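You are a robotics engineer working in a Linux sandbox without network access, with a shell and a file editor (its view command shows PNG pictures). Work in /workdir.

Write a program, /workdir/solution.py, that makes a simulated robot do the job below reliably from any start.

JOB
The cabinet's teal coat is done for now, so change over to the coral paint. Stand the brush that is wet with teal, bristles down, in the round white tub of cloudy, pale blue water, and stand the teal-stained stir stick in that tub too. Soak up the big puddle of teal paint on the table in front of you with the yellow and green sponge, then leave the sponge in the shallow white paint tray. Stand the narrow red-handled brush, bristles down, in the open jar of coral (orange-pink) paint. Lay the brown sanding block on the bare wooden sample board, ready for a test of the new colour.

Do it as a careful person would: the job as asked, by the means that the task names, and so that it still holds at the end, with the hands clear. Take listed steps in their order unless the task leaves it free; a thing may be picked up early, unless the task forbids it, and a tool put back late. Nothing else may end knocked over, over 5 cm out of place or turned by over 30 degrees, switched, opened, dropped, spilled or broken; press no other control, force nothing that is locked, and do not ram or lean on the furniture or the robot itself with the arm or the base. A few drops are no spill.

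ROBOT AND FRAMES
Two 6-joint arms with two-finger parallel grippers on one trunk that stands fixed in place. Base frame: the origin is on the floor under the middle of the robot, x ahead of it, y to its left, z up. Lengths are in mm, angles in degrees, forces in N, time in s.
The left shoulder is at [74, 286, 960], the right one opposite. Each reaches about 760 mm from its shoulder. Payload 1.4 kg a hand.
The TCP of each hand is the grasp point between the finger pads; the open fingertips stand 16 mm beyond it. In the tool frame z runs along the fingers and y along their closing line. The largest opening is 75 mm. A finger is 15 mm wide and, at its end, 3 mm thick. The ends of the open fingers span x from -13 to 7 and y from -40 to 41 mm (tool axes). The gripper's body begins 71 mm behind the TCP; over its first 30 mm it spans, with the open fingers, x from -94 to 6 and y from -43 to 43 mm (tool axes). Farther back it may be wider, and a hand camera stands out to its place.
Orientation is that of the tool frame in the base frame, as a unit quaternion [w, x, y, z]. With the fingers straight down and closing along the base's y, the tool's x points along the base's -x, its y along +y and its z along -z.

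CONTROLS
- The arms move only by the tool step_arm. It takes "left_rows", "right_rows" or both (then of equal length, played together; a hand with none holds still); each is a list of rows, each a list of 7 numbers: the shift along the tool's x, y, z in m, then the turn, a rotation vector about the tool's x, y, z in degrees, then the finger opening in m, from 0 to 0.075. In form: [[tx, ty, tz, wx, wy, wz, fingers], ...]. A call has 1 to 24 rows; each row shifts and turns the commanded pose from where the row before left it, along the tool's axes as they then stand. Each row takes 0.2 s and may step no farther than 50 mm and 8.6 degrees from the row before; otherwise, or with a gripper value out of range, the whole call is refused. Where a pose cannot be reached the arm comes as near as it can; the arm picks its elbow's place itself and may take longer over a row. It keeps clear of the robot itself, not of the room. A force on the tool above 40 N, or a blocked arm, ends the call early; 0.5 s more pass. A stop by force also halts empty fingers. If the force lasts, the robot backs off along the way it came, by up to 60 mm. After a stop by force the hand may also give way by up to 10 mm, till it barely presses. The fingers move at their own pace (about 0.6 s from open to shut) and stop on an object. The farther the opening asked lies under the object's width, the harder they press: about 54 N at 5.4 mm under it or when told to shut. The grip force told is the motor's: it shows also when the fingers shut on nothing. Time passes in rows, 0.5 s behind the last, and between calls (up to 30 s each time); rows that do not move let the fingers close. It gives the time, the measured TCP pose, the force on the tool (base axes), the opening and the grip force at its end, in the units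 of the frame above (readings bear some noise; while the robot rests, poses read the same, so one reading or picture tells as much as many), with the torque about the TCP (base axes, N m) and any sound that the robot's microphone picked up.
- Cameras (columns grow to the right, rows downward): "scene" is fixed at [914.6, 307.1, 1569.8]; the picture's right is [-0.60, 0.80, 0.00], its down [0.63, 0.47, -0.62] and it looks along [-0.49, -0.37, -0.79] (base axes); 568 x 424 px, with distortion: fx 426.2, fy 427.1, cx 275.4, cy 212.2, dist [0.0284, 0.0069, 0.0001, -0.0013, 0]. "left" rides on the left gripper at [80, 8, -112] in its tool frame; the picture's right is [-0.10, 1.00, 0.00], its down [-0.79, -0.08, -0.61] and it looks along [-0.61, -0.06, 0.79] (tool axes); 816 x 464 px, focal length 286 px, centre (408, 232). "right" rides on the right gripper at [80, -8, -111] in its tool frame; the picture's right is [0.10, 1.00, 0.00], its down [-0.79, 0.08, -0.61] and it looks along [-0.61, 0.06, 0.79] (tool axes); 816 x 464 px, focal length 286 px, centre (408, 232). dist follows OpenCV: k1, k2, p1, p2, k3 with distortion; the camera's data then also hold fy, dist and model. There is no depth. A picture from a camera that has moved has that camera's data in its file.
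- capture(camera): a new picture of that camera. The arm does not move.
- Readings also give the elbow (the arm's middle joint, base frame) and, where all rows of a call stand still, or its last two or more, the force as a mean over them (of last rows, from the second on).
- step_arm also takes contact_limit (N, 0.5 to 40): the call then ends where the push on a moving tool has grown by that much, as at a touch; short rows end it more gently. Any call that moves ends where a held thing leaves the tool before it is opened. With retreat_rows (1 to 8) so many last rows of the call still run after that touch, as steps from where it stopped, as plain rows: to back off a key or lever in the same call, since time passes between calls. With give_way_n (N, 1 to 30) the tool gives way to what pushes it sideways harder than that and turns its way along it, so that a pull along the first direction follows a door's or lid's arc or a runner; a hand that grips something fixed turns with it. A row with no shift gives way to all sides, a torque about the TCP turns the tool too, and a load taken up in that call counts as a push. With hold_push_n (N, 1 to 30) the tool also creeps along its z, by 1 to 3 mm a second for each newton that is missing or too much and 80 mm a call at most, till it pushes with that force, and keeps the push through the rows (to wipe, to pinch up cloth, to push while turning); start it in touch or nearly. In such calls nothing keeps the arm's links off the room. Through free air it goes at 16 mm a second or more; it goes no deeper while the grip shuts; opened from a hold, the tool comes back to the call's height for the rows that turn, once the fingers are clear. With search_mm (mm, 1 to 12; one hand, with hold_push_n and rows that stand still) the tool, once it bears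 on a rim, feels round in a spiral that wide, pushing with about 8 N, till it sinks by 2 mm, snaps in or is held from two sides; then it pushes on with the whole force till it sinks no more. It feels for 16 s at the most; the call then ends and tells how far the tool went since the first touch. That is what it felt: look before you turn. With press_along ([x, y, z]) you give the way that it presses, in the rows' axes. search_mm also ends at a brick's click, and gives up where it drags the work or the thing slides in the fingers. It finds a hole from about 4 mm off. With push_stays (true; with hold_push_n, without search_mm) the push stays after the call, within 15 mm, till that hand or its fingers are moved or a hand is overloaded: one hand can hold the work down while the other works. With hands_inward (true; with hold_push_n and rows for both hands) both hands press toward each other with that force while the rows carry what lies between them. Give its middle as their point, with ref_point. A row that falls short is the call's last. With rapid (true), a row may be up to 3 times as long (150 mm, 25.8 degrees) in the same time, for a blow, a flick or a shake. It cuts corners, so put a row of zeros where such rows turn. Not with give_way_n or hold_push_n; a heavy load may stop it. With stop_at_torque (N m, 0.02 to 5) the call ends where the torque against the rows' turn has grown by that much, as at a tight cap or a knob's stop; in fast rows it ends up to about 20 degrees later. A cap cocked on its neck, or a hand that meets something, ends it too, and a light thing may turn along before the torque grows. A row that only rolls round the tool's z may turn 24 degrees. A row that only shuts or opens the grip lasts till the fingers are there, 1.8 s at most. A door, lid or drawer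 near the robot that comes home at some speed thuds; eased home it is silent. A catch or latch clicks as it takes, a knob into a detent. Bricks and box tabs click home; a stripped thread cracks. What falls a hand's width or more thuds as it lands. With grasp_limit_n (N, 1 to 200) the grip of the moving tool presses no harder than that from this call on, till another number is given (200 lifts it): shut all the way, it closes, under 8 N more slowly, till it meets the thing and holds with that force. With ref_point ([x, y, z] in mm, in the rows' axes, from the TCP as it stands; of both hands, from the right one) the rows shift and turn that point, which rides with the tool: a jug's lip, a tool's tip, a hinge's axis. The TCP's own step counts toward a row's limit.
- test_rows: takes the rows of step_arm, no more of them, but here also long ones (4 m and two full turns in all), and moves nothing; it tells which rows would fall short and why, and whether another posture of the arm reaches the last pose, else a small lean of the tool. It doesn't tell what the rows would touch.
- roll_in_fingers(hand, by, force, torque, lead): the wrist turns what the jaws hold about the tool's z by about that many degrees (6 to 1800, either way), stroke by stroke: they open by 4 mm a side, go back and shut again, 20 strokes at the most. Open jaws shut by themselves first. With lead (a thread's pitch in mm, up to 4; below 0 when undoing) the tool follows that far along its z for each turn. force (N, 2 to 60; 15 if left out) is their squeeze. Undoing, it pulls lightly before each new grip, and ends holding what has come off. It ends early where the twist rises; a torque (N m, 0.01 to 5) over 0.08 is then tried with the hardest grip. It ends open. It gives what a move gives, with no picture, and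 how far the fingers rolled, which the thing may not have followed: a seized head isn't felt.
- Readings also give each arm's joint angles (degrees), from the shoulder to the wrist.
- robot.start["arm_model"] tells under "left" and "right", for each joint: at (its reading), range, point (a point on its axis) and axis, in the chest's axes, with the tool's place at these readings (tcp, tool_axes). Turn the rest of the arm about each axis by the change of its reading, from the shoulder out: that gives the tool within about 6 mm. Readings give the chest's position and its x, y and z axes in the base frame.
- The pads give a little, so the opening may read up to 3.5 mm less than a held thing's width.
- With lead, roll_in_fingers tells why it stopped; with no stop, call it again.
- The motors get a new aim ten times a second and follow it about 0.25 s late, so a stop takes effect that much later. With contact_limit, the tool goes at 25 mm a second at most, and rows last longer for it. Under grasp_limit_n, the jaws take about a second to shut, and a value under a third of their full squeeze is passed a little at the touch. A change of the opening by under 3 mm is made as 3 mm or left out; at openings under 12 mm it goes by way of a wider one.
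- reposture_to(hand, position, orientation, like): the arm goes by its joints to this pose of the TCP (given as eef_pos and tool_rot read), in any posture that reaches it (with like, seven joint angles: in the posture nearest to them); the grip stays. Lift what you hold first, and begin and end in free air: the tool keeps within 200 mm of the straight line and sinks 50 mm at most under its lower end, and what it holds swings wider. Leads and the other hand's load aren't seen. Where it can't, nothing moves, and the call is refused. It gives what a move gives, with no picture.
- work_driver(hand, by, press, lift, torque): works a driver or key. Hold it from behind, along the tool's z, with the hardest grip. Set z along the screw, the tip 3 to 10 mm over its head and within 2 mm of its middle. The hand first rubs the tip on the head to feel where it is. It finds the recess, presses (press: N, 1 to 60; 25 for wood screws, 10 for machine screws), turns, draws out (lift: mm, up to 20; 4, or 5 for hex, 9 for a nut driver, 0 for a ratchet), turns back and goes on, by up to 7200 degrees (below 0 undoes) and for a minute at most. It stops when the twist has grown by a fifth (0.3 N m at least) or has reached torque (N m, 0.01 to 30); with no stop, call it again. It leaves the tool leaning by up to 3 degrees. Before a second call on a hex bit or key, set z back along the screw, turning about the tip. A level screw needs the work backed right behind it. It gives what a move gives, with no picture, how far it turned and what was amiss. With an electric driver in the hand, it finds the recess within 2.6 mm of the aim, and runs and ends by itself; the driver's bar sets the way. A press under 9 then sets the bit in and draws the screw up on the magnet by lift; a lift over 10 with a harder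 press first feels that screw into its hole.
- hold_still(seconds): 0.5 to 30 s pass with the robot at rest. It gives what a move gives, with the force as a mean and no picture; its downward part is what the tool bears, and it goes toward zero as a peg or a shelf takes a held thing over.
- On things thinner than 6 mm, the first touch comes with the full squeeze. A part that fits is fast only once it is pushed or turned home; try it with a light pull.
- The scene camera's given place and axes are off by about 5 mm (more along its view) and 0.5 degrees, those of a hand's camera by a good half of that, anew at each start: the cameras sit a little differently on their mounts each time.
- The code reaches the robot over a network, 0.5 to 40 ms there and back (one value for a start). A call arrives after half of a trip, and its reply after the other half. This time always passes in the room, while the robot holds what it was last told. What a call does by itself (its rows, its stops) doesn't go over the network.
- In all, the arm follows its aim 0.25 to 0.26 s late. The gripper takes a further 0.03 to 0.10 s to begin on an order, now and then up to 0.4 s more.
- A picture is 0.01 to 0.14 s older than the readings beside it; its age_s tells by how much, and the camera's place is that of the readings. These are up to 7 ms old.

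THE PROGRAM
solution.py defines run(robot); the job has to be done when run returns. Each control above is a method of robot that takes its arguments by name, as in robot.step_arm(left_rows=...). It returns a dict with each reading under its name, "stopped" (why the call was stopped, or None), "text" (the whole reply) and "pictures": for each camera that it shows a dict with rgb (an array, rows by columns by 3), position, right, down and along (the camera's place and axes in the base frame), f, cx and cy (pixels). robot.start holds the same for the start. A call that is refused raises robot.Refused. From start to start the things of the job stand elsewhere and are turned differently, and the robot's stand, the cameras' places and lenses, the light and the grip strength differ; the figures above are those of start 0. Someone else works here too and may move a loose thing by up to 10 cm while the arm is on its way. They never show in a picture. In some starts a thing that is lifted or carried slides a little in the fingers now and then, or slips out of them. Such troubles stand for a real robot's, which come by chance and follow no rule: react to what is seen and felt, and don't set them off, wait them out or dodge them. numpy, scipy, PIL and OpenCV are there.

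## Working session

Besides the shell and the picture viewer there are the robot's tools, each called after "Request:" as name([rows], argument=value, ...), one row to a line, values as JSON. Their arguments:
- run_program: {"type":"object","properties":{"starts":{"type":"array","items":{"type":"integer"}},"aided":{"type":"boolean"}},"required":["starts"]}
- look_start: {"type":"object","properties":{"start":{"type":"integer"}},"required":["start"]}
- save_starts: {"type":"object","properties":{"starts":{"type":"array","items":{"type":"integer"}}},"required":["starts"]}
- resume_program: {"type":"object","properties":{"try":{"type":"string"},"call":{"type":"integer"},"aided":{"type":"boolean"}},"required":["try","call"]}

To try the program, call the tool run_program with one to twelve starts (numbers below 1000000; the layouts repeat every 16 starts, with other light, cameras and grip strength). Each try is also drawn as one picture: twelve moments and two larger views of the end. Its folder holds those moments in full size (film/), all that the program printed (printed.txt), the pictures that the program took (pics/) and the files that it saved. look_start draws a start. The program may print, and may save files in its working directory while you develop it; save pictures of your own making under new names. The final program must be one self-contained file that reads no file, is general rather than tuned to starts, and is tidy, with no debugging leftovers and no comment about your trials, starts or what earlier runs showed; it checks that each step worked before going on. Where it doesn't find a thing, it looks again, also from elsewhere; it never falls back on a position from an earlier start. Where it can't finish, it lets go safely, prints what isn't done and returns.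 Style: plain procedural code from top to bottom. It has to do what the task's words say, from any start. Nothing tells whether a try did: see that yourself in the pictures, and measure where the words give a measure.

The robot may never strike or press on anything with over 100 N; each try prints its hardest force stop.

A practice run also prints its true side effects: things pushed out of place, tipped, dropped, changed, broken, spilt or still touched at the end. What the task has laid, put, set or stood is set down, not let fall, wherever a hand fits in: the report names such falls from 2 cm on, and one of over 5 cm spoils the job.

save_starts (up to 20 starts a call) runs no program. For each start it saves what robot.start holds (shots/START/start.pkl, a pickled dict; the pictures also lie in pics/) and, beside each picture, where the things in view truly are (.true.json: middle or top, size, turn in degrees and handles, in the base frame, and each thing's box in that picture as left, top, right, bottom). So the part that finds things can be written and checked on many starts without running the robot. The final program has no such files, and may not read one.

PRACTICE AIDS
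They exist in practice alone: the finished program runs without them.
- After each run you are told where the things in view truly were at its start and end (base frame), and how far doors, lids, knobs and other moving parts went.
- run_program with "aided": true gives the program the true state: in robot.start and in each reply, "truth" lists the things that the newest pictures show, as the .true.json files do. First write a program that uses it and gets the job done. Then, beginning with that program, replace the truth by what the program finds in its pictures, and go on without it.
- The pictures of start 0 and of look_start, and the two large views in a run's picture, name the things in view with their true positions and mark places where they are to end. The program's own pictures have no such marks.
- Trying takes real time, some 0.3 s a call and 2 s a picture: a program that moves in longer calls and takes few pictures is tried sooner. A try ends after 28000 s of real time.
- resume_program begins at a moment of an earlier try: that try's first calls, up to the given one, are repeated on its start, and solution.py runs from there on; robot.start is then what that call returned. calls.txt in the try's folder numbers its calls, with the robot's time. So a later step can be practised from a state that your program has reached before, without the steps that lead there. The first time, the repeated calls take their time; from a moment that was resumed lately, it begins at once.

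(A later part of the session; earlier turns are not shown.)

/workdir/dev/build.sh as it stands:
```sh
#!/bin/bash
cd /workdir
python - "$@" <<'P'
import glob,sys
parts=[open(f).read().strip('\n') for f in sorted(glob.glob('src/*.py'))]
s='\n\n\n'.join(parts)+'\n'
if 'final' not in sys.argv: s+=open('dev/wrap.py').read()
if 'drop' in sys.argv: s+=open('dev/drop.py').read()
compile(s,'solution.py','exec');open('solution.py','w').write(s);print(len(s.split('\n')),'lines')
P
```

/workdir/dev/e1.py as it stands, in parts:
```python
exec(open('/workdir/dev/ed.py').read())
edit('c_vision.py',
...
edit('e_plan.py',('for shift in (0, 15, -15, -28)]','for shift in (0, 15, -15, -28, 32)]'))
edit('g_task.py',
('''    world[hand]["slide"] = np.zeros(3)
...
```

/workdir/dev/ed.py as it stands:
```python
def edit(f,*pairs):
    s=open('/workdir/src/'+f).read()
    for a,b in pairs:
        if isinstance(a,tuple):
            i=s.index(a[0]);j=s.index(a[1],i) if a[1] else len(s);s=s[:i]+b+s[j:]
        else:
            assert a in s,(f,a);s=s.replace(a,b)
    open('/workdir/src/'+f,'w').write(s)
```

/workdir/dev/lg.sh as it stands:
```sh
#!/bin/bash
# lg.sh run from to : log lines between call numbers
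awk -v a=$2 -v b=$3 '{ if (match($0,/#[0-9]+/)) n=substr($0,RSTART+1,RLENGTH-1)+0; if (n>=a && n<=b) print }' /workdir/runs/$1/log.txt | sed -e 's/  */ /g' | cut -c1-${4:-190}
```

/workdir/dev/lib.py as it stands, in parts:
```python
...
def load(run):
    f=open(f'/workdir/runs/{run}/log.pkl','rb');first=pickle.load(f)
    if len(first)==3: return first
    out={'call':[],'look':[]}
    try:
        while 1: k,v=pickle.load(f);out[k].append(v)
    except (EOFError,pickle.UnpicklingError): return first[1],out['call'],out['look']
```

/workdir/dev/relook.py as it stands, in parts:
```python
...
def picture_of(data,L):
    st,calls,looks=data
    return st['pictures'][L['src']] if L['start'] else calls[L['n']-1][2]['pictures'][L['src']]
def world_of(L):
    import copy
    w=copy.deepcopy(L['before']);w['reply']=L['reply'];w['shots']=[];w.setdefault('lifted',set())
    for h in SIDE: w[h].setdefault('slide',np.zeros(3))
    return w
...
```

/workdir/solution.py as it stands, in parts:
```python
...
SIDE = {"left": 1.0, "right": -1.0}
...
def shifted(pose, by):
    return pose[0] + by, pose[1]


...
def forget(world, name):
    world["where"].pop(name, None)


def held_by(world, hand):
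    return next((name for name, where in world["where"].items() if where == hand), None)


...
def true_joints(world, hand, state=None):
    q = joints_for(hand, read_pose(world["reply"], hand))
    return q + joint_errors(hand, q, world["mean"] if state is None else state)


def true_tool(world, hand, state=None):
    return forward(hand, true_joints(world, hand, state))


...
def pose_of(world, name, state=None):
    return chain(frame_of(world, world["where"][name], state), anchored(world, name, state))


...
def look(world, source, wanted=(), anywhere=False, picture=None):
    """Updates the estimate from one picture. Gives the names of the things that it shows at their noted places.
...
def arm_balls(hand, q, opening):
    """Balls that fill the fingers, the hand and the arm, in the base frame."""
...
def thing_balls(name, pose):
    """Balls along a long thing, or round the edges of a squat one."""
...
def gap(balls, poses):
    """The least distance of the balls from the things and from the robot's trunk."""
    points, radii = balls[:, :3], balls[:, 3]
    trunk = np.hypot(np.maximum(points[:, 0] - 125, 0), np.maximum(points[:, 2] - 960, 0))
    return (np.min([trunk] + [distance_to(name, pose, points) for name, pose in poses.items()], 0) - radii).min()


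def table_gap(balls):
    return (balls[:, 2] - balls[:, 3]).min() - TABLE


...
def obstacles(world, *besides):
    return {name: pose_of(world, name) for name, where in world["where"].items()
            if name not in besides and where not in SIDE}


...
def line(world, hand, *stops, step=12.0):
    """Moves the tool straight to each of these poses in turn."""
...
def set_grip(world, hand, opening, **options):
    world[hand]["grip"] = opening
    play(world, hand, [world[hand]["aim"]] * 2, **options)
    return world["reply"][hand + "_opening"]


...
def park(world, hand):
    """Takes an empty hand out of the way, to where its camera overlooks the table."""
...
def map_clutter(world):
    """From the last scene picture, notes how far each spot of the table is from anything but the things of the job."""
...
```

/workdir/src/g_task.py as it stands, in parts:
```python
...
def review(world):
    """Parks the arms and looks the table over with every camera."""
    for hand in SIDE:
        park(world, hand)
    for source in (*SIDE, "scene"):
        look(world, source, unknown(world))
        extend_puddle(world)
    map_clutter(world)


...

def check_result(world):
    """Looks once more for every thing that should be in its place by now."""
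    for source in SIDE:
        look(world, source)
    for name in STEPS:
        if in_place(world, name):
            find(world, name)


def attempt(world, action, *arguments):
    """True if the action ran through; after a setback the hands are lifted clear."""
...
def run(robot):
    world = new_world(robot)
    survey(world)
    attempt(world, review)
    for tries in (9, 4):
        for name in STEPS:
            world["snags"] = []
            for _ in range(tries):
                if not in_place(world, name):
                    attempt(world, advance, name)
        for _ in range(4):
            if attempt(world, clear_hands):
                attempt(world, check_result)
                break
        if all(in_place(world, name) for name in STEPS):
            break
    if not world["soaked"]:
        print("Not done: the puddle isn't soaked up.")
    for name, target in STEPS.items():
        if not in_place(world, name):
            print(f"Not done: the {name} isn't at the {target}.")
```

```bash
cd /workdir; for d in runs/019_*; do echo "== $d"; grep -E '!!(DROP|STILL|STOP|LEFT)|paint_left|Traceback|set_grip (left|right) 0.0 -> [0-9]\.' $d/log.txt | sed 's/  */ /g' | cut -c1-100 | tr '\n' ';' ; echo; done; n=$(grep -m1 "isn't where" runs/019_start149/log.txt | sed -E 's/.*#([0-9]+).*/\1/'); dev/lg.sh 019_start149 $((n-12)) $((n+12)) 190
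```

```text
== runs/019_start130
 !!DROP teal brush carry EST right c[521, -189, 865] yaw -126 tilt 28; !!DROP sponge loose EST right c[606, -239, 800] yaw 161 tilt 0; !!STILL HELD; #141 t265 paint_left right !!LEFT 0 of 3041; !!DROP red brush carry EST left c[502, 159, 798] yaw 174 tilt 1; !!DROP sanding block loose EST left c[556, 351, 808] yaw 78 tilt 0;
== runs/019_start133
 !!DROP teal brush lift EST right c[454, -238, 776] yaw -90 tilt 0; !!DROP sponge loose EST right c[615, -313, 794] yaw 77 tilt 9; !!STILL HELD; #130 t244 paint_left right !!LEFT 3 of 2061; !!DROP red brush carry EST left c[460, 124, 856] yaw -148 tilt 24; !!DROP sanding block loose EST left c[552, 149, 833] yaw -0 tilt 1;
== runs/019_start136
 !!DROP teal brush lift EST right c[390, -287, 784] yaw 88 tilt 0; !!DROP stir stick lift EST right c[481, -273, 765] yaw -89 tilt 1; !!DROP sponge loose EST right c[546, -252, 772] yaw 11 tilt 0; !!STILL HELD; #155 t257 paint_left right !!LEFT 8 of 1609; #165 t282 paint_left right !!LEFT 0 of 1609; !!DROP red brush carry EST left c[419, 211, 866] yaw -120 tilt 11; #221 t366 set_grip left 0.0 -> 7.9 55N; !!DROP sanding block loose EST left c[499, 280, 769] yaw 158 tilt 1;
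== runs/019_start137
 !!DROP sponge loose EST right c[536, -269, 793] yaw 115 tilt 0; !!STILL HELD; #117 t214 paint_left right !!LEFT 0 of 2935; !!DROP red brush carry EST left c[413, 204, 854] yaw -102 tilt 5; !!DROP sanding block carry EST left c[496, 265, 805] yaw 127 tilt 1;
== runs/019_start138
 !!DROP stir stick carry EST right c[487, -396, 900] yaw 2 tilt 0; !!DROP sponge carry EST right c[589, -259, 840] yaw 15 tilt 0; #180 t316 paint_left right !!LEFT 11 of 2969; !!DROP red brush carry EST left c[476, 61, 818] yaw 82 tilt 19; !!DROP sanding block loose EST left c[550, 339, 833] yaw 3 tilt 1;
== runs/019_start143
 !!DROP teal brush carry EST right c[424, -159, 808] yaw -98 tilt 12; !!DROP stir stick lift EST right c[468, -236, 745] yaw -91 tilt 0; !!DROP sponge carry EST right c[525, -216, 790] yaw 85 tilt 0; #177 t298 paint_left right !!LEFT 0 of 3108; !!DROP red brush carry EST left c[399, 296, 854] yaw -126 tilt 7; !!DROP sanding block loose EST left c[405, 170, 786] yaw -2 tilt 1;
== runs/019_start146
 !!DROP teal brush carry EST right c[504, -198, 844] yaw -118 tilt 21; !!STOP call 43 stopped in row 7 (right hand): the held thing left the tool; the commanded pose is n; !!DROP sponge carry EST right c[585, -210, 834] yaw 175 tilt 5; #173 t313 paint_left right !!LEFT 0 of 3052; !!STOP call 207 stopped in row 7 (left hand): the held thing left the tool; the commanded pose is n; !!DROP red brush carry EST left c[514, 147, 839] yaw 171 tilt 3; !!DROP sanding block carry EST left c[570, 338, 806] yaw 75 tilt 6;
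== runs/019_start149
 !!DROP teal brush carry EST right c[497, -220, 834] yaw -116 tilt 18; !!DROP stir stick carry EST right c[441, -311, 965] yaw -107 tilt 7; !!DROP sponge loose EST right c[615, -315, 834] yaw 77 tilt 8; !!STILL HELD; #266 t460 paint_left right !!LEFT 0 of 3159; !!DROP red brush carry EST left c[465, 225, 803] yaw -117 tilt 7; !!DROP sanding block loose EST left c[554, 151, 810] yaw -0 tilt 1;
 #95 t159 set_grip right 75.0 -> 74.8 0N
 search stir stick True -> None TRUE c[437, -312, 729] yaw -106.0 tilt 90 z [720.0, 738.0]
 #96 t159 look scene True spoe 1.00/0.5 sank 1.00/1.0 samd 1.00/0.9 redh 1.00/1.0 tubb 0.72/0.7 corr 0.87/1.0 tray 1.00/0.8
 ~ stir stick unknown TRUE c[437, -312, 729] yaw -106.0 tilt 90 z [720.0, 738.0]
 search stir stick True -> None TRUE c[437, -312, 729] yaw -106.0 tilt 90 z [720.0, 738.0]
 #97 t159 look left True sank 0.99/1.0 samd 1.00/1.0 redh 0.99/0.9 corr 1.00/0.8
 ~ stir stick unknown TRUE c[437, -312, 729] yaw -106.0 tilt 90 z [720.0, 738.0]
 search stir stick True -> (array([ 451., -312., 722.]), -106, 0) TRUE c[437, -312, 729] yaw -106.0 tilt 90 z [720.0, 738.0]
 #98 t159 look right True spoe 1.00/1.0 tubb 0.81/0.7 corr 1.00/0.5 tray 0.99/0.9 stik 0.71/1.0
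 ~ stir stick EST table c[451, -312, 722] yaw -106 tilt 0 TRUE c[437, -312, 729] yaw -106.0 tilt 90 z [720.0, 738.0]
 #98 t159 locate stir stick True -> True
 search stir stick False -> None TRUE c[437, -312, 729] yaw -106.0 tilt 90 z [720.0, 738.0]
 #99 t159 look scene False spoe 1.00/0.5 sank 1.00/1.0 samd 1.00/0.9 redh 1.00/1.0 tubb 0.70/0.7 corr 0.87/1.0 tray 1.00/0.8 stik 0.08/1.0
 ~ tub EST table c[671, -102, 770] yaw 0 tilt 0 TRUE c[660, -100, 770] yaw -90.0 tilt 0 z [720.0, 820.0]
 #99 t159 locate tub False -> True
 search stir stick False -> None TRUE c[437, -312, 729] yaw -106.0 tilt 90 z [720.0, 738.0]
 #100 t159 look scene False spoe 1.00/0.5 sank 1.00/1.0 samd 1.00/0.9 redh 1.00/1.0 tubb 0.70/0.7 corr 0.87/1.0 tray 1.00/0.8 stik 0.06/1.0
 ~ stir stick EST table c[451, -312, 722] yaw -106 tilt 0 TRUE c[437, -312, 729] yaw -106.0 tilt 90 z [720.0, 738.0]
 search stir stick False -> None TRUE c[437, -312, 729] yaw -106.0 tilt 90 z [720.0, 738.0]
 #101 t159 look scene False spoe 1.00/0.5 sank 1.00/1.0 samd 1.00/0.9 redh 1.00/1.0 tubb 0.70/0.7 corr 0.87/1.0 tray 1.00/0.8 stik 0.08/1.0
 ~ stir stick EST table c[451, -312, 722] yaw -106 tilt 0 TRUE c[437, -312, 729] yaw -106.0 tilt 90 z [720.0, 738.0]
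 search stir stick False -> None TRUE c[437, -312, 729] yaw -106.0 tilt 90 z [720.0, 738.0]
 #102 t159 look left False sank 0.99/1.0 samd 1.00/1.0 redh 0.99/0.9 corr 1.00/0.8
 ~ stir stick EST table c[451, -312, 722] yaw -106 tilt 0 TRUE c[437, -312, 729] yaw -106.0 tilt 90 z [720.0, 738.0]
 search stir stick False -> (array([ 451., -312., 722.]), -106, 0) TRUE c[437, -312, 729] yaw -106.0 tilt 90 z [720.0, 738.0]
 #103 t159 look right False spoe 1.00/1.0 tubb 0.80/0.7 corr 1.00/0.5 tray 0.98/0.9 stik 0.70/1.0
 ~ stir stick EST table c[451, -312, 722] yaw -106 tilt 0 TRUE c[437, -312, 729] yaw -106.0 tilt 90 z [720.0, 738.0]
 #103 t159 locate stir stick False -> True
 #103 t159 plan stir stick -> ('stir stick', 'tub', 'right')
 #105 t173 travel right to [ 465. -259. 814.] err [3.5 0.3 0.2] 0.8deg op 75
 search stir stick False -> None TRUE c[437, -312, 729] yaw -106.0 tilt 90 z [720.0, 738.0]
 #106 t173 look right spoe 1.00/1.0 tubb 0.94/0.2 tray 0.85/0.7 stik 0.29/0.8
 ~ stir stick EST table c[451, -312, 722] yaw -106 tilt 0 TRUE c[437, -312, 729] yaw -106.0 tilt 90 z [720.0, 738.0]
 search stir stick False -> None TRUE c[437, -312, 729] yaw -106.0 tilt 90 z [720.0, 738.0]
 #107 t173 look scene spoe 1.00/0.5 sank 1.00/1.0 samd 1.00/0.9 redh 1.00/1.0 tubb 0.68/0.7 corr 0.87/1.0 tray 1.00/0.8 stik 0.07/0.9
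 ~ stir stick EST table c[451, -312, 722] yaw -106 tilt 0 TRUE c[437, -312, 729] yaw -106.0 tilt 90 z [720.0, 738.0]
 !!SETBACK #107 take the stir stick isn't where it was
 #108 t177 line right to [ 470. -259. 906.] err [ 0. -0.7 -0.2] 0.3deg op 75
#109 t178 withdraw -> None
 search stir stick True -> None TRUE c[437, -312, 729] yaw -106.0 tilt 90 z [720.0, 738.0]
 #110 t178 look scene True spoe 1.00/0.5 sank 1.00/1.0 samd 1.00/0.9 redh 1.00/1.0 tubb 0.72/0.7 corr 0.87/1.0 tray 1.00/0.8
 ~ stir stick unknown TRUE c[437, -312, 729] yaw -106.0 tilt 90 z [720.0, 738.0]
 #112 t186 travel right to [ 230. -470. 1000.] err [1. 0.4 1. ] 0.4deg op 75
 search stir stick True -> None TRUE c[437, -312, 729] yaw -106.0 tilt 90 z [720.0, 738.0]
 #113 t186 look scene True spoe 1.00/0.5 sank 1.00/1.0 samd 1.00/0.9 redh 1.00/1.0 tubb 0.70/0.7 corr 0.87/1.0 tray 1.00/0.8
 ~ stir stick unknown TRUE c[437, -312, 729] yaw -106.0 tilt 90 z [720.0, 738.0]
 search stir stick True -> None TRUE c[437, -312, 729] yaw -106.0 tilt 90 z [720.0, 738.0]
 #114 t186 look left True sank 0.99/1.0 samd 1.00/1.0 redh 0.99/0.9 corr 1.00/0.8
 ~ stir stick unknown TRUE c[437, -312, 729] yaw -106.0 tilt 90 z [720.0, 738.0]
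 search stir stick True -> (array([ 451., -312., 722.]), -106, 0) TRUE c[437, -312, 729] yaw -106.0 tilt 90 z [720.0, 738.0]
 #115 t186 look right True spoe 1.00/1.0 tubb 0.75/0.7 corr 1.00/0.5 tray 0.97/0.9 stik 0.71/1.0
 ~ stir stick EST table c[450, -312, 722] yaw -106 tilt 0 TRUE c[437, -312, 729] yaw -106.0 tilt 90 z [720.0, 738.0]
 #115 t186 locate stir stick True -> True
 search stir stick False -> None TRUE c[437, -312, 729] yaw -106.0 tilt 90 z [720.0, 738.0]
 #116 t186 look scene False spoe 1.00/0.5 sank 1.00/1.0 samd 1.00/0.9 redh 1.00/1.0 tubb 0.72/0.7 corr 0.87/1.0 tray 1.00/0.8 stik 0.05/1.0
 ~ tub EST table c[671, -103, 770] yaw 0 tilt 0 TRUE c[660, -100, 770] yaw -90.0 tilt 0 z [720.0, 820.0]
 #116 t186 locate tub False -> True
 search stir stick False -> None TRUE c[437, -312, 729] yaw -106.0 tilt 90 z [720.0, 738.0]
 #117 t186 look scene False spoe 1.00/0.5 sank 1.00/1.0 samd 1.00/0.9 redh 1.00/1.0 tubb 0.73/0.7 corr 0.87/1.0 tray 1.00/0.8 stik 0.06/1.0
 ~ stir stick EST table c[450, -312, 722] yaw -106 tilt 0 TRUE c[437, -312, 729] yaw -106.0 tilt 90 z [720.0, 738.0]
 search stir stick False -> None TRUE c[437, -312, 729] yaw -106.0 tilt 90 z [720.0, 738.0]
 #118 t186 look scene False spoe 1.00/0.5 sank 1.00/1.0 samd 1.00/0.9 redh 1.00/1.0 tubb 0.73/0.7 corr 0.87/1.0 tray 1.00/0.9 stik 0.06/1.0
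 ~ stir stick EST table c[450, -312, 722] yaw -106 tilt 0 TRUE c[437, -312, 729] yaw -106.0 tilt 90 z [720.0, 738.0]
 search stir stick False -> None TRUE c[437, -312, 729] yaw -106.0 tilt 90 z [720.0, 738.0]
 #119 t186 look left False sank 0.99/1.0 samd 1.00/1.0 redh 0.99/0.9 corr 1.00/0.8
 ~ stir stick EST table c[450, -312, 722] yaw -106 tilt 0 TRUE c[437, -312, 729] yaw -106.0 tilt 90 z [720.0, 738.0]
 search stir stick False -> (array([ 451., -312., 722.]), -106, 0) TRUE c[437, -312, 729] yaw -106.0 tilt 90 z [720.0, 738.0]
```

```bash
cd /workdir; cat > dev/mkresume.py <<'E'
"""mkresume.py RUN call imprint_call: solution that goes on from that look with the saved estimate."""
exec(open('/workdir/dev/relook.py').read().split("if __name__")[0])
import base64,zlib
data=load(sys.argv[1]);n=int(sys.argv[2]);L=[l for l in data[2] if l['n']==n][-1]
w=world_of(L);pic=picture_of(data,L)
w2=world_of([l for l in data[2] if l['src']=='scene' and not l['start']][0]);L0=[l for l in data[2] if l['src']=='scene' and not l['start']][0]
look(w2,'scene',picture=picture_of(data,L0));map_clutter(w2)
for h in SIDE: w[h].update(imprint=None,tracked=True)
look(w,L['src'],picture=pic);w['shots']=[];w['clutter']=w2['clutter']
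blob=base64.b64encode(zlib.compress(pickle.dumps(w))).decode()
s=open('/workdir/solution.py').read()+'''
import base64,zlib
def new_world(robot):
    w=_pickle.loads(zlib.decompress(base64.b64decode(%r)));w['robot']=robot;w['reply']=robot.start;return w
def survey(w): pass
def review(w):
    for h in SIDE:
        if held_by(w,h): look(w,h)
'''%blob
open('/workdir/solution.py','w').write(s)
E
dev/build.sh; OMP_NUM_THREADS=1 python dev/mkresume.py 017_start121 292; wc -c solution.py
```

```text
1858 lines
200781 solution.py
```

Request:
resume_program(try="017_start121", call=292, aided=true)

```text
start 121: the program ran to its end; ended at 590 s after 68 calls; force stops 0; side effects: none; picture: runs/020_start121/film.png
truly, at the start (base frame, mm): wet paint brush middle [383.0, -190.0, 727.0], turned -83.0 degrees; brush water tub middle [610.0, -50.0, 770.0], turned -90.0 degrees; used stir stick middle [483.0, -248.0, 722.0], turned -91.0 degrees; wax sponge middle [546.0, -266.0, 736.0]; white paint tray middle [675.0, -216.0, 730.0], turned -87.0 degrees; sanding block middle [494.0, 265.0, 735.0], turned 128.0 degrees; bare sample board middle [683.0, 261.0, 727.0], turned 11.0 degrees; narrow paint brush middle [398.0, 221.0, 725.0], turned -90.0 degrees; coral paint jar middle [619.0, 83.0, 754.0], turned 142.0 degrees
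truly, at the end (base frame, mm): wet paint brush middle [647.0, -75.0, 821.0], turned 145.0 degrees; brush water tub middle [610.0, -50.0, 770.0], turned -90.0 degrees; used stir stick middle [584.0, -85.0, 808.0], turned 33.0 degrees; wax sponge middle [676.0, -216.0, 740.0]; white paint tray middle [676.0, -216.0, 730.0], turned -87.0 degrees; sanding block middle [670.0, 258.0, 749.0], turned 171.0 degrees; bare sample board middle [683.0, 261.0, 727.0], turned 11.0 degrees; narrow paint brush middle [662.0, 56.0, 812.0], turned 149.0 degrees; coral paint jar middle [619.0, 83.0, 754.0], turned 143.0 degrees
truly, parts that move: hair dryer switch slides from 0 (shut) to 26 (open) mm: -0 at the start, -0 to -0 on the way, -0 at the end
Setback: the sanding block has slid in the fingers
```

```bash
cd /workdir; dev/build.sh; dev/lg.sh 020_start121 0 34 170 | grep -v 'look scene\|locate\|settle'
```

```text
1858 lines
 track 1.00 [0. 0. 0.]
#1 t488 look left samd 1.00/0.8 tubb 0.82/0.5 corr 1.00/0.4
 ~ sanding block EST left c[491, 268, 793] yaw 124 tilt 1 TRUE c[487, 268, 794] yaw 127.0 tilt 0 z [778.0, 809.0]
 #2 t494 travel left to [654. 250. 859.] err [-4.3 0.4 -2.8] 1.0deg op 61
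 !!SLIDE 0.23 [24.4 3. 15.5]
 #3 t494 look left samd 0.02/0.7 corr 0.00/0.1
 ~ sanding block EST left c[685, 257, 851] yaw -170 tilt 1 TRUE c[638, 254, 798] yaw -9.0 tilt 97 z [741.0, 856.0]
 ~ sample board EST table c[689, 256, 727] yaw 9 tilt 0 TRUE c[683, 261, 727] yaw 11.0 tilt 0 z [720.0, 734.0]
 !!SETBACK #4 put the sanding block has slid in the fingers
 #5 t499 line left to [650. 251. 946.] err [ -5.6 0.5 -11.1] 2.0deg op 61
#6 t499 withdraw -> None
 #7 t510 travel left to [458. 219. 931.] err [-1. 0.4 -4.2] 0.8deg op 61
 track 1.00 [0. 0. 0.]
 #8 t510 look left corr 0.00/0.2
 ~ sanding block EST left c[469, 199, 874] yaw 119 tilt 61 TRUE c[465, 195, 873] yaw 119.0 tilt 61 z [817.0, 929.0]
 #10 t514 line left to [459. 220. 847.] err [-3.3 1.2 -3.3] 1.6deg op 61
 track 0.99 [-0.1 0.2 -0. ]
 #13 t516 look left samd 1.00/0.2 corr 0.68/0.5
 ~ sanding block EST left c[467, 198, 790] yaw 118 tilt 60 TRUE c[465, 196, 792] yaw 119.0 tilt 60 z [736.0, 848.0]
 #15 t519 line left to [459. 220. 835.] err [-2.9 -0.2 -3.7] 0.7deg op 61
 #18 t522 line left to [459. 220. 824.] err [-0.5 -2.2 3.4] 1.0deg op 61
 #19 t524 set_grip left 75.0 -> 75.0 0N
 #20 t526 line left to [459. 220. 887.] err [ 0.6 0.9 -0.1] 0.5deg op 75
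 #21 t526 look left tubb 0.81/0.8 corr 1.00/0.3 tray 0.48/0.5 spoe 0.00/0.4
 ~ sanding block EST table c[458, 216, 735] yaw 119 tilt 0 TRUE c[455, 217, 735] yaw 120.0 tilt 0 z [720.0, 750.0]
 #22 t526 put left table 
 #22 t526 set_aside left -> None
#22 t526 advance sanding block EST table c[458, 216, 735] yaw 119 tilt 0 TRUE c[455, 217, 735] yaw 120.0 tilt 0 z [720.0, 750.0]
 ~ sample board EST table c[689, 256, 727] yaw 9 tilt 0 TRUE c[683, 261, 727] yaw 11.0 tilt 0 z [720.0, 734.0]
 ~ sanding block EST table c[458, 216, 735] yaw 118 tilt 0 TRUE c[455, 217, 735] yaw 120.0 tilt 0 z [720.0, 750.0]
 #24 t526 plan sanding block -> ('sanding block', 'sample board', 'left')
 #25 t536 travel left to [458. 216. 843.] err [ 0.1 0.2 -0.3] 0.3deg op 75
 #26 t536 look left samd 1.00/0.8 tubb 0.89/0.8 corr 1.00/0.7 tray 0.93/0.2 sank 1.00/0.7
 ~ sanding block EST table c[459, 215, 735] yaw 119 tilt 0 TRUE c[455, 217, 735] yaw 120.0 tilt 0 z [720.0, 750.0]
 #27 t540 line left to [459. 215. 778.] err [-2.6 0.6 -1.2] 0.5deg op 75
 #28 t540 look left samd 1.00/0.7 tubb 0.97/0.8 corr 1.00/0.5 tray 0.38/0.5 spoe 0.00/0.1 sank 1.00/1.0
 ~ sanding block EST table c[459, 216, 735] yaw 119 tilt 0 TRUE c[455, 217, 735] yaw 120.0 tilt 0 z [720.0, 750.0]
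 #29 t541 line left to [459. 216. 778.] err [-1.5 0.5 -1.7] 0.5deg op 75
 #33 t547 line left to [459. 216. 738.] err [-1.2 -0.8 -1.2] 0.3deg op 75
```

View /workdir/runs/020_start121/film.png

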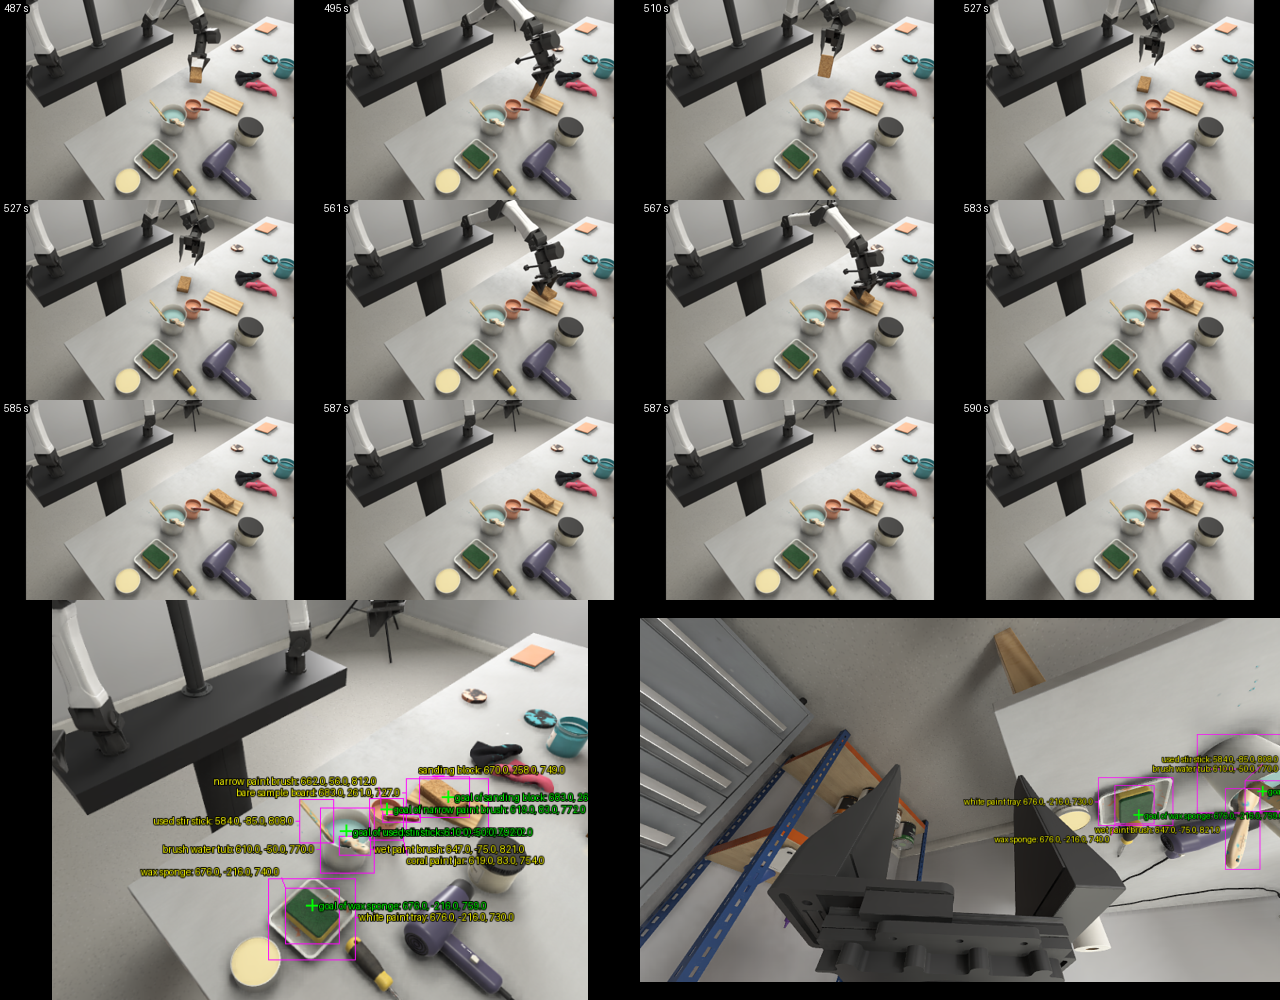

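```bash
cd /workdir; cat > /tmp/e.py <<'E'
exec(open('/workdir/dev/ed.py').read())
edit('g_task.py',
('''def check_result(world):''','''def let_go(world, hand):
    """The last resort: lowers the held thing where it is, as far as there is room, and opens the fingers."""
    name, tool, poses = held_by(world, hand), true_tool(world, hand), obstacles(world)
    balls = np.vstack([thing_balls(name, pose_of(world, name)), arm_balls(hand, true_joints(world, hand), 75)])
    depth = next(down for down in np.arange(0, table_gap(balls) + 3, 3)
                 if down >= table_gap(balls) or gap(balls - [0, 0, down, 0], poses) < 1)
    line(world, hand, shifted(tool, -depth * Z), step=6)
    forget(world, name)
    set_grip(world, hand, 75.0)
    line(world, hand, tool)
    park(world, hand)


def check_result(world):'''),
('''    if not world["soaked"]:
        print(''','''    for hand in SIDE:
        if held_by(world, hand):
            attempt(world, let_go, hand)
    if not world["soaked"]:
        print('''))
edit('g_task.py',(('    depth = next(down','    line(world, hand, shifted(tool, -depth * Z), step=6)'),'''    depth = 0
    while depth < table_gap(balls) and gap(balls - [0, 0, depth, 0], poses) > 1:
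        depth += 3
'''))
E
python /tmp/e.py; dev/build.sh final; cat > dev/lint.py <<'E'
import ast,re,collections
s=open('/workdir/solution.py').read();t=ast.parse(s)
for i,l in enumerate(s.split('\n'),1):
    if len(l)>120 or l!=l.rstrip(): print('long',i,len(l))
loads=collections.Counter(n.id for n in ast.walk(t) if isinstance(n,ast.Name) and isinstance(n.ctx,ast.Load))
top=set()
for n in t.body:
    if isinstance(n,(ast.FunctionDef,ast.ClassDef)): top.add(n.name)
    else: top|={x.id for x in ast.walk(n) if isinstance(x,ast.Name) and isinstance(x.ctx,ast.Store)}
print('unused top',[x for x in top if not loads[x]])
import builtins
for f in t.body:
    if isinstance(f,ast.FunctionDef):
        st={x.id for x in ast.walk(f) if isinstance(x,ast.Name) and isinstance(x.ctx,ast.Store)}|{a.arg for x in ast.walk(f) if isinstance(x,ast.arguments) for a in x.args+([x.vararg] if x.vararg else [])+([x.kwarg] if x.kwarg else [])}|{x.name for x in ast.walk(f) if isinstance(x,(ast.FunctionDef,ast.ExceptHandler)) and x is not f and x.name}
        ld={x.id for x in ast.walk(f) if isinstance(x,ast.Name) and isinstance(x.ctx,ast.Load)}
        if st-ld-{'_'}: print(f.name,'unused',st-ld-{'_'})
        u=ld-st-top-set(dir(builtins))-{'np','cv2','itertools','Rotation'}
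        if u: print(f.name,'undefined',u)
        if st&top-{'_'}: print(f.name,'shadows',st&top-{'_'})
print(re.findall(r'.*(?:truth|open\(|start \d|trial run|TODO).*',s))
E
python dev/lint.py
```

```text
1785 lines
unused top ['run']
outline_samples shadows {'name'}
middle_of shadows {'name'}
tip_of shadows {'name'}
leaning shadows {'name'}
distance_to shadows {'name'}
layers shadows {'name'}
template shadows {'name'}
lying_suspects shadows {'name'}
likeliest shadows {'part', 'name'}
silhouette shadows {'name'}
hidden shadows {'covered', 'name'}
find_edges shadows {'line', 'name'}
agreement shadows {'name'}
fit shadows {'part', 'name'}
fit_alone shadows {'deviations', 'name'}
face_points shadows {'name'}
track shadows {'deviations'}
mount_from_fingers shadows {'gap', 'line'}
fade shadows {'deviations', 'part'}
looseness shadows {'name'}
note shadows {'name'}
forget shadows {'name'}
held_by shadows {'name'}
slots_of shadows {'part'}
anchored shadows {'name'}
pose_of shadows {'name'}
all_poses shadows {'name'}
rough_alignment shadows {'name'}
overlap shadows {'name'}
best_suspect shadows {'deviations', 'name'}
propped shadows {'name'}
support_under shadows {'name'}
search shadows {'name'}
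standing_trials shadows {'name'}
search_standing shadows {'name'}
note_hold shadows {'name'}
follow_hold shadows {'name'}
search_hanging shadows {'end', 'name'}
look shadows {'name'}
thing_balls shadows {'name'}
gap shadows {'name'}
obstacles shadows {'name'}
release_opening shadows {'name'}
grasps shadows {'end', 'name'}
carrying_height shadows {'name'}
way_into shadows {'name'}
approach shadows {'name'}
crowding shadows {'end', 'name'}
stand_goals shadows {'name'}
lay_goals shadows {'name'}
goals_for shadows {'name'}
best_goal shadows {'name'}
best_entry shadows {'name'}
best_way shadows {'name'}
spare_goals shadows {'name'}
plan shadows {'name'}
play shadows {'name'}
line undefined {'step'}
line shadows {'end'}
travel shadows {'name'}
unknown shadows {'name'}
covered shadows {'name'}
locate shadows {'name'}
find shadows {'name'}
take shadows {'name'}
put shadows {'name'}
in_place shadows {'name'}
set_aside shadows {'name'}
advance shadows {'name'}
let_go shadows {'name'}
check_result shadows {'name'}
run shadows {'name'}
[]
```

```bash
cd /workdir; ls; ls runs | tail -20; wc -l src/*.py solution.py; cat dev/build.sh
```

```text
dev
pics
runs
shots
solution.py
src
start0
016_start98
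016_start99
017_start112
017_start113
017_start116
017_start119
017_start120
017_start121
017_start123
017_start127
018_start121
019_start130
019_start133
019_start136
019_start137
019_start138
019_start143
019_start146
019_start149
020_start121
   129 src/a_base.py
   106 src/b_models.py
   349 src/c_vision.py
   341 src/d_world.py
   286 src/e_plan.py
   180 src/f_motion.py
   383 src/g_task.py
  1784 solution.py
  3558 total
#!/bin/bash
cd /workdir
python - "$@" <<'P'
import glob,sys
parts=[open(f).read().strip('\n') for f in sorted(glob.glob('src/*.py'))]
s='\n\n\n'.join(parts)+'\n'
if 'final' not in sys.argv: s+=open('dev/wrap.py').read()
if 'drop' in sys.argv: s+=open('dev/drop.py').read()
compile(s,'solution.py','exec');open('solution.py','w').write(s);print(len(s.split('\n')),'lines')
P
```

```bash
cd /workdir; cat src/g_task.py
```

```text
# ---------------------------------------------------------------- finding the things

def unknown(world):
    return [name for name in THINGS if name not in world["where"]]


def covered(world, camera, points, margin):
    """Which points of the table are under, beside or behind one of the known things."""
    poses = all_poses(world)
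    near = [distance_to(name, pose, points) < margin for name, pose in poses.items()]
    near += [np.linalg.norm(points - pose[0], axis=1) < SIZE[name][0] / 2 for name, pose in poses.items()
             if name in (*ROUND, TRAY)]
    return np.any(near, 0) | hidden(points, camera, poses, None)


def map_clutter(world):
    """From the last scene picture, notes how far each spot of the table is from anything but the things of the job."""
    view, camera = world["shots"][-1]
    grid = table_grid(MAP_X, MAP_Y, 12)
    pixels = project(view, camera, grid)
    light = sample(view["levels"], pixels)[..., 0]
    odd = (light > 0) & ((sample(view["grey"], pixels) < 0.3) | (light < 0.5)) & (grid[..., 0] > 400)
    odd &= (sample(view["teal"], pixels) < 0.2) & ~covered(world, camera, grid.reshape(-1, 3), 20).reshape(odd.shape)
    odd = cv2.morphologyEx(np.uint8(odd), cv2.MORPH_OPEN, np.ones((3, 3)))
    world["clutter"] = 5 * cv2.distanceTransform(1 - odd, cv2.DIST_L2, 5)


def paint_in_view(world):
    """Points of the table, 2 mm apart, that are teal in the last picture."""
    view, camera = world["shots"][-1]
    grid = table_grid(np.arange(300, 720, 2.0), np.arange(-420, 300, 2.0))
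    pixels = project(view, camera, grid)
    points = grid[(sample(view["teal"], pixels) > 0.5) & (sample(view["open"], pixels) > 0.9)]
    return points[~covered(world, camera, points, 9)]


def extend_puddle(world):
    """Adds what the last picture shows of the largest patch of paint to the puddle's outline."""
    points = np.vstack([world["puddle"], paint_in_view(world)])
    if len(points):
        crowd = (np.linalg.norm(points[::7, None] - points[::3], axis=2) < 35).sum(1)
        world["puddle"] = points[np.linalg.norm(points - points[::7][crowd.argmax()], axis=1) < 70]


def survey(world):
    """Finds the things, the puddle and the rest of what is on the table in the first pictures."""
    for source in ("scene", *SIDE, "scene"):
        look(world, source, unknown(world), picture=world["robot"].start["pictures"][source])
    map_clutter(world)
    extend_puddle(world)
    places = np.array([pose[0][:2] for pose in all_poses(world).values()] + [(450, 0)])
    world["area"] = places.min(0), places.max(0)


def review(world):
    """Parks the arms and looks the table over with every camera."""
    for hand in SIDE:
        park(world, hand)
    for source in (*SIDE, "scene"):
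        look(world, source, unknown(world))
        extend_puddle(world)
    map_clutter(world)


def locate(world, name, anywhere):
    """Looks for a thing from more and more places. True once a picture shows it."""
    if name in look(world, "scene", [name], anywhere):
        return True
    for hand in SIDE:
        park(world, hand)
    for source in ("scene", *SIDE):
        if name in look(world, source, [name], anywhere):
            return True
    spots = [np.array([520.0, y, TABLE]) for y in (-280, -80, 80, 280)]
    for spot in spots if anywhere else [middle_of(name, pose_of(world, name))] * 2:
        free = [hand for hand in SIDE if not held_by(world, hand)]
        hand = min(free, key=lambda side: np.linalg.norm(arm_base(side) - spot))
        park(world, other_hand(hand))
        overlook(world, hand, spot)
        if name in look(world, hand, [name], anywhere):
            return True
    return False


def find(world, name):
    """Makes sure where a thing is: near its noted place, anywhere on the table, or else in its vessel."""
    if name in world["where"] and locate(world, name, False) or locate(world, name, True):
        return
    if world["where"].get(name) in ROUND:
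        print(f"The {name} was stood in the {STEPS[name]} and lies nowhere else, but no picture shows it there.")
    elif not (name in LONG and STEPS[name] in world["where"] and search_standing(world, name)):
        forget(world, name)
        raise Setback(f"the {name} can't be found")


# ---------------------------------------------------------------- picking and placing

def take(world, hand, name, grasp):
    """Grips a lying thing and lifts it."""
    park(world, other_hand(hand))
    planned = pose_of(world, name)
    tool = chain(planned, grasp)
    up = unit(Z - tool[1][2, 1] * tool[1][:, 1])
    world[hand]["grip"] = 75.0
    travel(world, hand, shifted(tool, (SIZE[name][2] + 75) * up))
    for close in (False, True):
        fade(world, name, 1.0, FLAT / 5)
        if not (name in look(world, hand, [name]) or name in look(world, "scene", [name]) or close):
            forget(world, name)
            raise Setback(f"the {name} isn't where it was")
        tool = chain(pose_of(world, name), grasp)
        opening = best_entry(world, hand, name, tool, obstacles(world, name))[1]
        if not opening or (apart(pose_of(world, name), planned) > (22, 8)).any():
            raise Setback(f"the {name} needs another grasp")
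        world[hand]["grip"] = opening
        above = shifted(tool, (SIZE[name][2] + 10) * up)
        line(world, hand, above)
    settle(world, hand, above)
    low = shifted(tool, -2.0 * (name in LONG) * Z)
    line(world, hand, low, step=6)
    if settle(world, hand, low, 2) > 9:
        raise Setback(f"the fingers didn't get down beside the {name}")
    width = set_grip(world, hand, 0.0, grasp_limit_n=SQUEEZE[name])
    if not LEAST_WIDTH[name] < width < GRIP_WIDTH[name] + 8:
        raise Setback(f"the fingers didn't close on the {name}")
    gripping = true_tool(world, hand)
    pose = chain(gripping, inverse(squared(chain(inverse(pose_of(world, name)), gripping))))
    if width < SIZE[name][2] - 1:
        # a brush that lies on its edge
        pose = chain(pose, (np.array([0, SIZE[name][2] / 2, SIZE[name][1] / 2 - 2]), turn(X, 90)))
    note_hold(world, name, hand, pose)
    world["lifted"].add(name)
    world["reply"] = world["robot"].hold_still(seconds=1.0)
    look(world, hand)
    line(world, hand, shifted(tool, (carrying_height(name, grasp) + 5) * Z))
    check_hold(world, hand)


def check_hold(world, hand, *wanted):
    """Sees how the thing lies in the fingers now, and whether the wanted things are still in their places."""
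    missing = set(wanted) - look(world, hand)
    missing -= look(world, "scene", missing)
    if held_by(world, hand) not in LONG and not world[hand]["tracked"]:
        search_hanging(world, hand)
    if missing:
        look(world, other_hand(hand), missing)


def put(world, hand, target, goals):
    """Sets the held thing down at the best of the goals, and lets go."""
    name = held_by(world, hand)
    hold = anchored(world, name)
    goal = best_goal(world, hand, name, inverse(hold), goals, target)[1]
    if goal is None:
        raise Setback(f"the {name} can't be set down as it is held")
    shifts, watched = approach(world, name, inverse(hold), goal, target), [target] if target != TOP else []
    bases = [pose_of(world, other) for other in watched]
    tool = chain(goal, inverse(hold))
    travel(world, hand, shifted(tool, shifts[0]))
    for shift in (shifts[1], 8 * unit(shifts[1])):
        check_hold(world, hand, *watched)
        moves = [pose_of(world, other)[0] - base[0] for other, base in zip(watched, bases)]
        if any((apart(pose_of(world, other), base) > (18, 8)).any() for other, base in zip(watched, bases)):
            raise Setback(f"the {target} has moved")
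        if (apart(anchored(world, name), hold) > (18, 7)).any():
            raise Setback(f"the {name} has slid in the fingers")
        tool = shifted(chain(goal, inverse(anchored(world, name))), sum(moves))
        line(world, hand, shifted(tool, shift))
        settle(world, hand, shifted(tool, shift), 2)
    line(world, hand, shifted(tool, -3 * Z), step=5)
    if target != TOP and apart(true_tool(world, hand), tool)[0] > 14:
        raise Setback(f"the {name} didn't get down to its place")
    pose = shifted(goal, sum(moves))
    if target == TOP:
        pose = lying([*pose[0][:2], bearing(pose[1][:, 0])])
    elif target in ROUND:
        pose = leaning(name, tip_of(name, pose) + 5 * Z, (bearing(-pose[1][:, 0]), 25 if name == STICK else 45, 0))
    note(world, name, target, pose)
    world["laid"].add((name, target))
    set_grip(world, hand, release_opening(name))
    away = -60 * tool[1][:, 2] if target in ROUND else 60 * Z
    line(world, hand, shifted(tool, away))
    world["shots"] = []
    look(world, hand)
    look(world, "scene", [name])


def in_place(world, name):
    """Whether the thing, as last seen, stands in its vessel or lies on the support that it was set down on."""
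    target = STEPS[name]
    if world["where"].get(name) != target or target not in world["where"]:
        return False
    if target in ROUND:
        tip = tip_of(name, anchored(world, name))
        return np.hypot(*tip[:2]) < SIZE[target][0] / 2 + 12 and tip[2] < SIZE[target][2] - 25
    return (name, target) in world["laid"] and support_under(name, pose_of(world, name), all_poses(world)) == target


# ---------------------------------------------------------------- soaking up the puddle

# so many points of paint, each 2 mm square, are no more than a few drops, and so many are one drop
TRACE, DROP = 20, 5


def wiping_stops(world, hand, paint):
    """Tool poses that press the held sponge on the paint and then sweep it over all of it."""
    grasp, poses = inverse(anchored(world, SPONGE)), obstacles(world)

    def stop_cost(goal):
        room = gap(thing_balls(SPONGE, goal), poses)
        return best_goal(world, hand, SPONGE, grasp, [(5 * np.exp(-room / 4), goal)] if room > 2 else [], TOP)[0]

    options = []
    for yaw in range(0, 360, 15):
        frame = lying([0, 0, yaw])
        local = carry(inverse(frame), paint)[:, :2]
        middle = (local.min(0) + local.max(0)) / 2
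        sweep = np.maximum(np.ptp(local, axis=0) / 2 - np.array(SIZE[SPONGE][:2]) / 2 + 14, 5)
        stops, total = [], 0
        for corner in ((0, 0), (1, 1), (-1, 1), (-1, -1), (1, -1)):
            places = [middle + sweep * corner + shift for shift in itertools.product((0, 8, -8, 18, -18), repeat=2)]
            cost, goal = cheapest([(np.linalg.norm(place - places[0]) / 6, (carry(frame, [*place, 0]), frame[1]))
                                   for place in places], stop_cost)
            stops += [chain(goal, grasp)] if goal else []
            total += min(cost, 15)
        options.append((total if stops else np.inf, stops))
    return cheapest(options, lambda _: 0)[1]


def paint_left(world, hand, spot):
    """The teal points round the spot, in whichever of two pictures shows more of them."""
    overlook(world, hand, spot)
    found = []
    for source in (hand, "scene"):
        look(world, source)
        points = paint_in_view(world)
        found.append(points[np.linalg.norm(points - spot, axis=1) < 95])
    return max(found, key=len)


def soak(world, hand):
    """Presses the held sponge on the puddle and wipes, until no more than a trace is seen."""
    for y in (-120, 0, -240, 120):
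        if len(world["puddle"]) < TRACE:
            paint_left(world, hand, np.array([470.0, y, TABLE]))
            extend_puddle(world)
    paint = world["puddle"]
    while len(paint) >= (DROP if world["wipes"] < 2 else TRACE) and world["wipes"] < 6:
        stops = wiping_stops(world, hand, paint)
        world["wipes"] += 1
        if not stops:
            set_aside(world, hand)
            raise Setback("the sponge doesn't reach the puddle as it was held")
        hold = anchored(world, SPONGE)
        travel(world, hand, shifted(stops[0], (carrying_height(SPONGE, inverse(hold)) - 15) * Z))
        check_hold(world, hand)
        if apart(anchored(world, SPONGE), hold)[1] > 15:
            raise Setback("the sponge has swung in the fingers")
        depth = min(3 * world["wipes"], 9)
        stops = [shifted(chain(chain(stop, hold), inverse(anchored(world, SPONGE))), -depth * Z) for stop in stops]
        line(world, hand, stops[0], step=6)
        world["reply"] = world["robot"].hold_still(seconds=2.5)
        line(world, hand, *stops[1:], *stops[1:2], stops[0], step=5)
        line(world, hand, shifted(stops[0], 50 * Z))
        paint = paint_left(world, hand, world["puddle"].mean(0))
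        world["soaked"] = len(paint) < TRACE


# ---------------------------------------------------------------- the job

def set_aside(world, hand):
    """Lays what the hand holds on a free part of the table; one end first, if it has swung too far to lie flat."""
    name, goals = held_by(world, hand), []
    on_edge = abs(anchored(world, name)[1][1, 2]) > 0.7
    for (cost, flat), tilt in itertools.product(spare_goals(world, name), range(-80, 81, 20)):
        goal = flat[0], flat[1] @ turn(Y, tilt) @ turn(X, 90 * on_edge)
        goals.append((cost + abs(tilt) / 2, shifted(goal, -table_gap(thing_balls(name, goal)) * Z)))
    put(world, hand, TOP, goals)


def advance(world, name):
    """Does the next part of one thing's step."""
    target = STEPS[name]
    for hand in SIDE:
        if held_by(world, hand) not in (name, None):
            set_aside(world, hand)
    if world["where"].get(name) not in SIDE:
        for fallen in world["lifted"].intersection(unknown(world)):
            world["snags"] = []
            locate(world, fallen, True)
        find(world, target)
        find(world, name)
        if in_place(world, name):
            return
        move = plan(world, name)
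        if not move:
            raise Setback(f"no way was found to take the {name} to the {target}")
        thing, destination, goals, (hand, grasp) = move
        take(world, hand, thing, grasp)
        if destination == TOP:
            put(world, hand, TOP, goals)
            return
    hand = world["where"][name]
    if name == SPONGE and not world["soaked"]:
        soak(world, hand)
    goals = goals_for(world, name)
    if best_goal(world, hand, name, inverse(anchored(world, name)), goals, target)[1] is None:
        set_aside(world, hand)
        return
    put(world, hand, target, goals)
    park(world, hand)
    look(world, hand)
    if name == STICK and in_place(world, WET):
        look(world, other_hand(hand), [WET])
    find(world, name)


def clear_hands(world):
    """Sets down whatever is still held, and parks the arms."""
    for hand in SIDE:
        if held_by(world, hand):
            set_aside(world, hand)
        park(world, hand)


def let_go(world, hand):
    """The last resort: lowers the held thing where it is, as far as there is room, and opens the fingers."""
    name, tool, poses = held_by(world, hand), true_tool(world, hand), obstacles(world)
    balls = np.vstack([thing_balls(name, pose_of(world, name)), arm_balls(hand, true_joints(world, hand), 75)])
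    depth = 0
    while depth < table_gap(balls) and gap(balls - [0, 0, depth, 0], poses) > 1:
        depth += 3
    line(world, hand, shifted(tool, -depth * Z), step=6)
    forget(world, name)
    set_grip(world, hand, 75.0)
    line(world, hand, tool)
    park(world, hand)


def check_result(world):
    """Looks once more for every thing that should be in its place by now."""
    for source in SIDE:
        look(world, source)
    for name in STEPS:
        if in_place(world, name):
            find(world, name)


def attempt(world, action, *arguments):
    """True if the action ran through; after a setback the hands are lifted clear."""
    try:
        action(world, *arguments)
        return True
    except (Setback, world["robot"].Refused) as reason:
        print(f"Setback: {reason}")
        withdraw(world)
        return False


def run(robot):
    world = new_world(robot)
    survey(world)
    attempt(world, review)
    for tries in (9, 4):
        for name in STEPS:
            world["snags"] = []
            for _ in range(tries):
                if not in_place(world, name):
                    attempt(world, advance, name)
        for _ in range(4):
            if attempt(world, clear_hands):
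                attempt(world, check_result)
                break
        if all(in_place(world, name) for name in STEPS):
            break
    for hand in SIDE:
        if held_by(world, hand):
            attempt(world, let_go, hand)
    if not world["soaked"]:
        print("Not done: the puddle isn't soaked up.")
    for name, target in STEPS.items():
        if not in_place(world, name):
            print(f"Not done: the {name} isn't at the {target}.")
```

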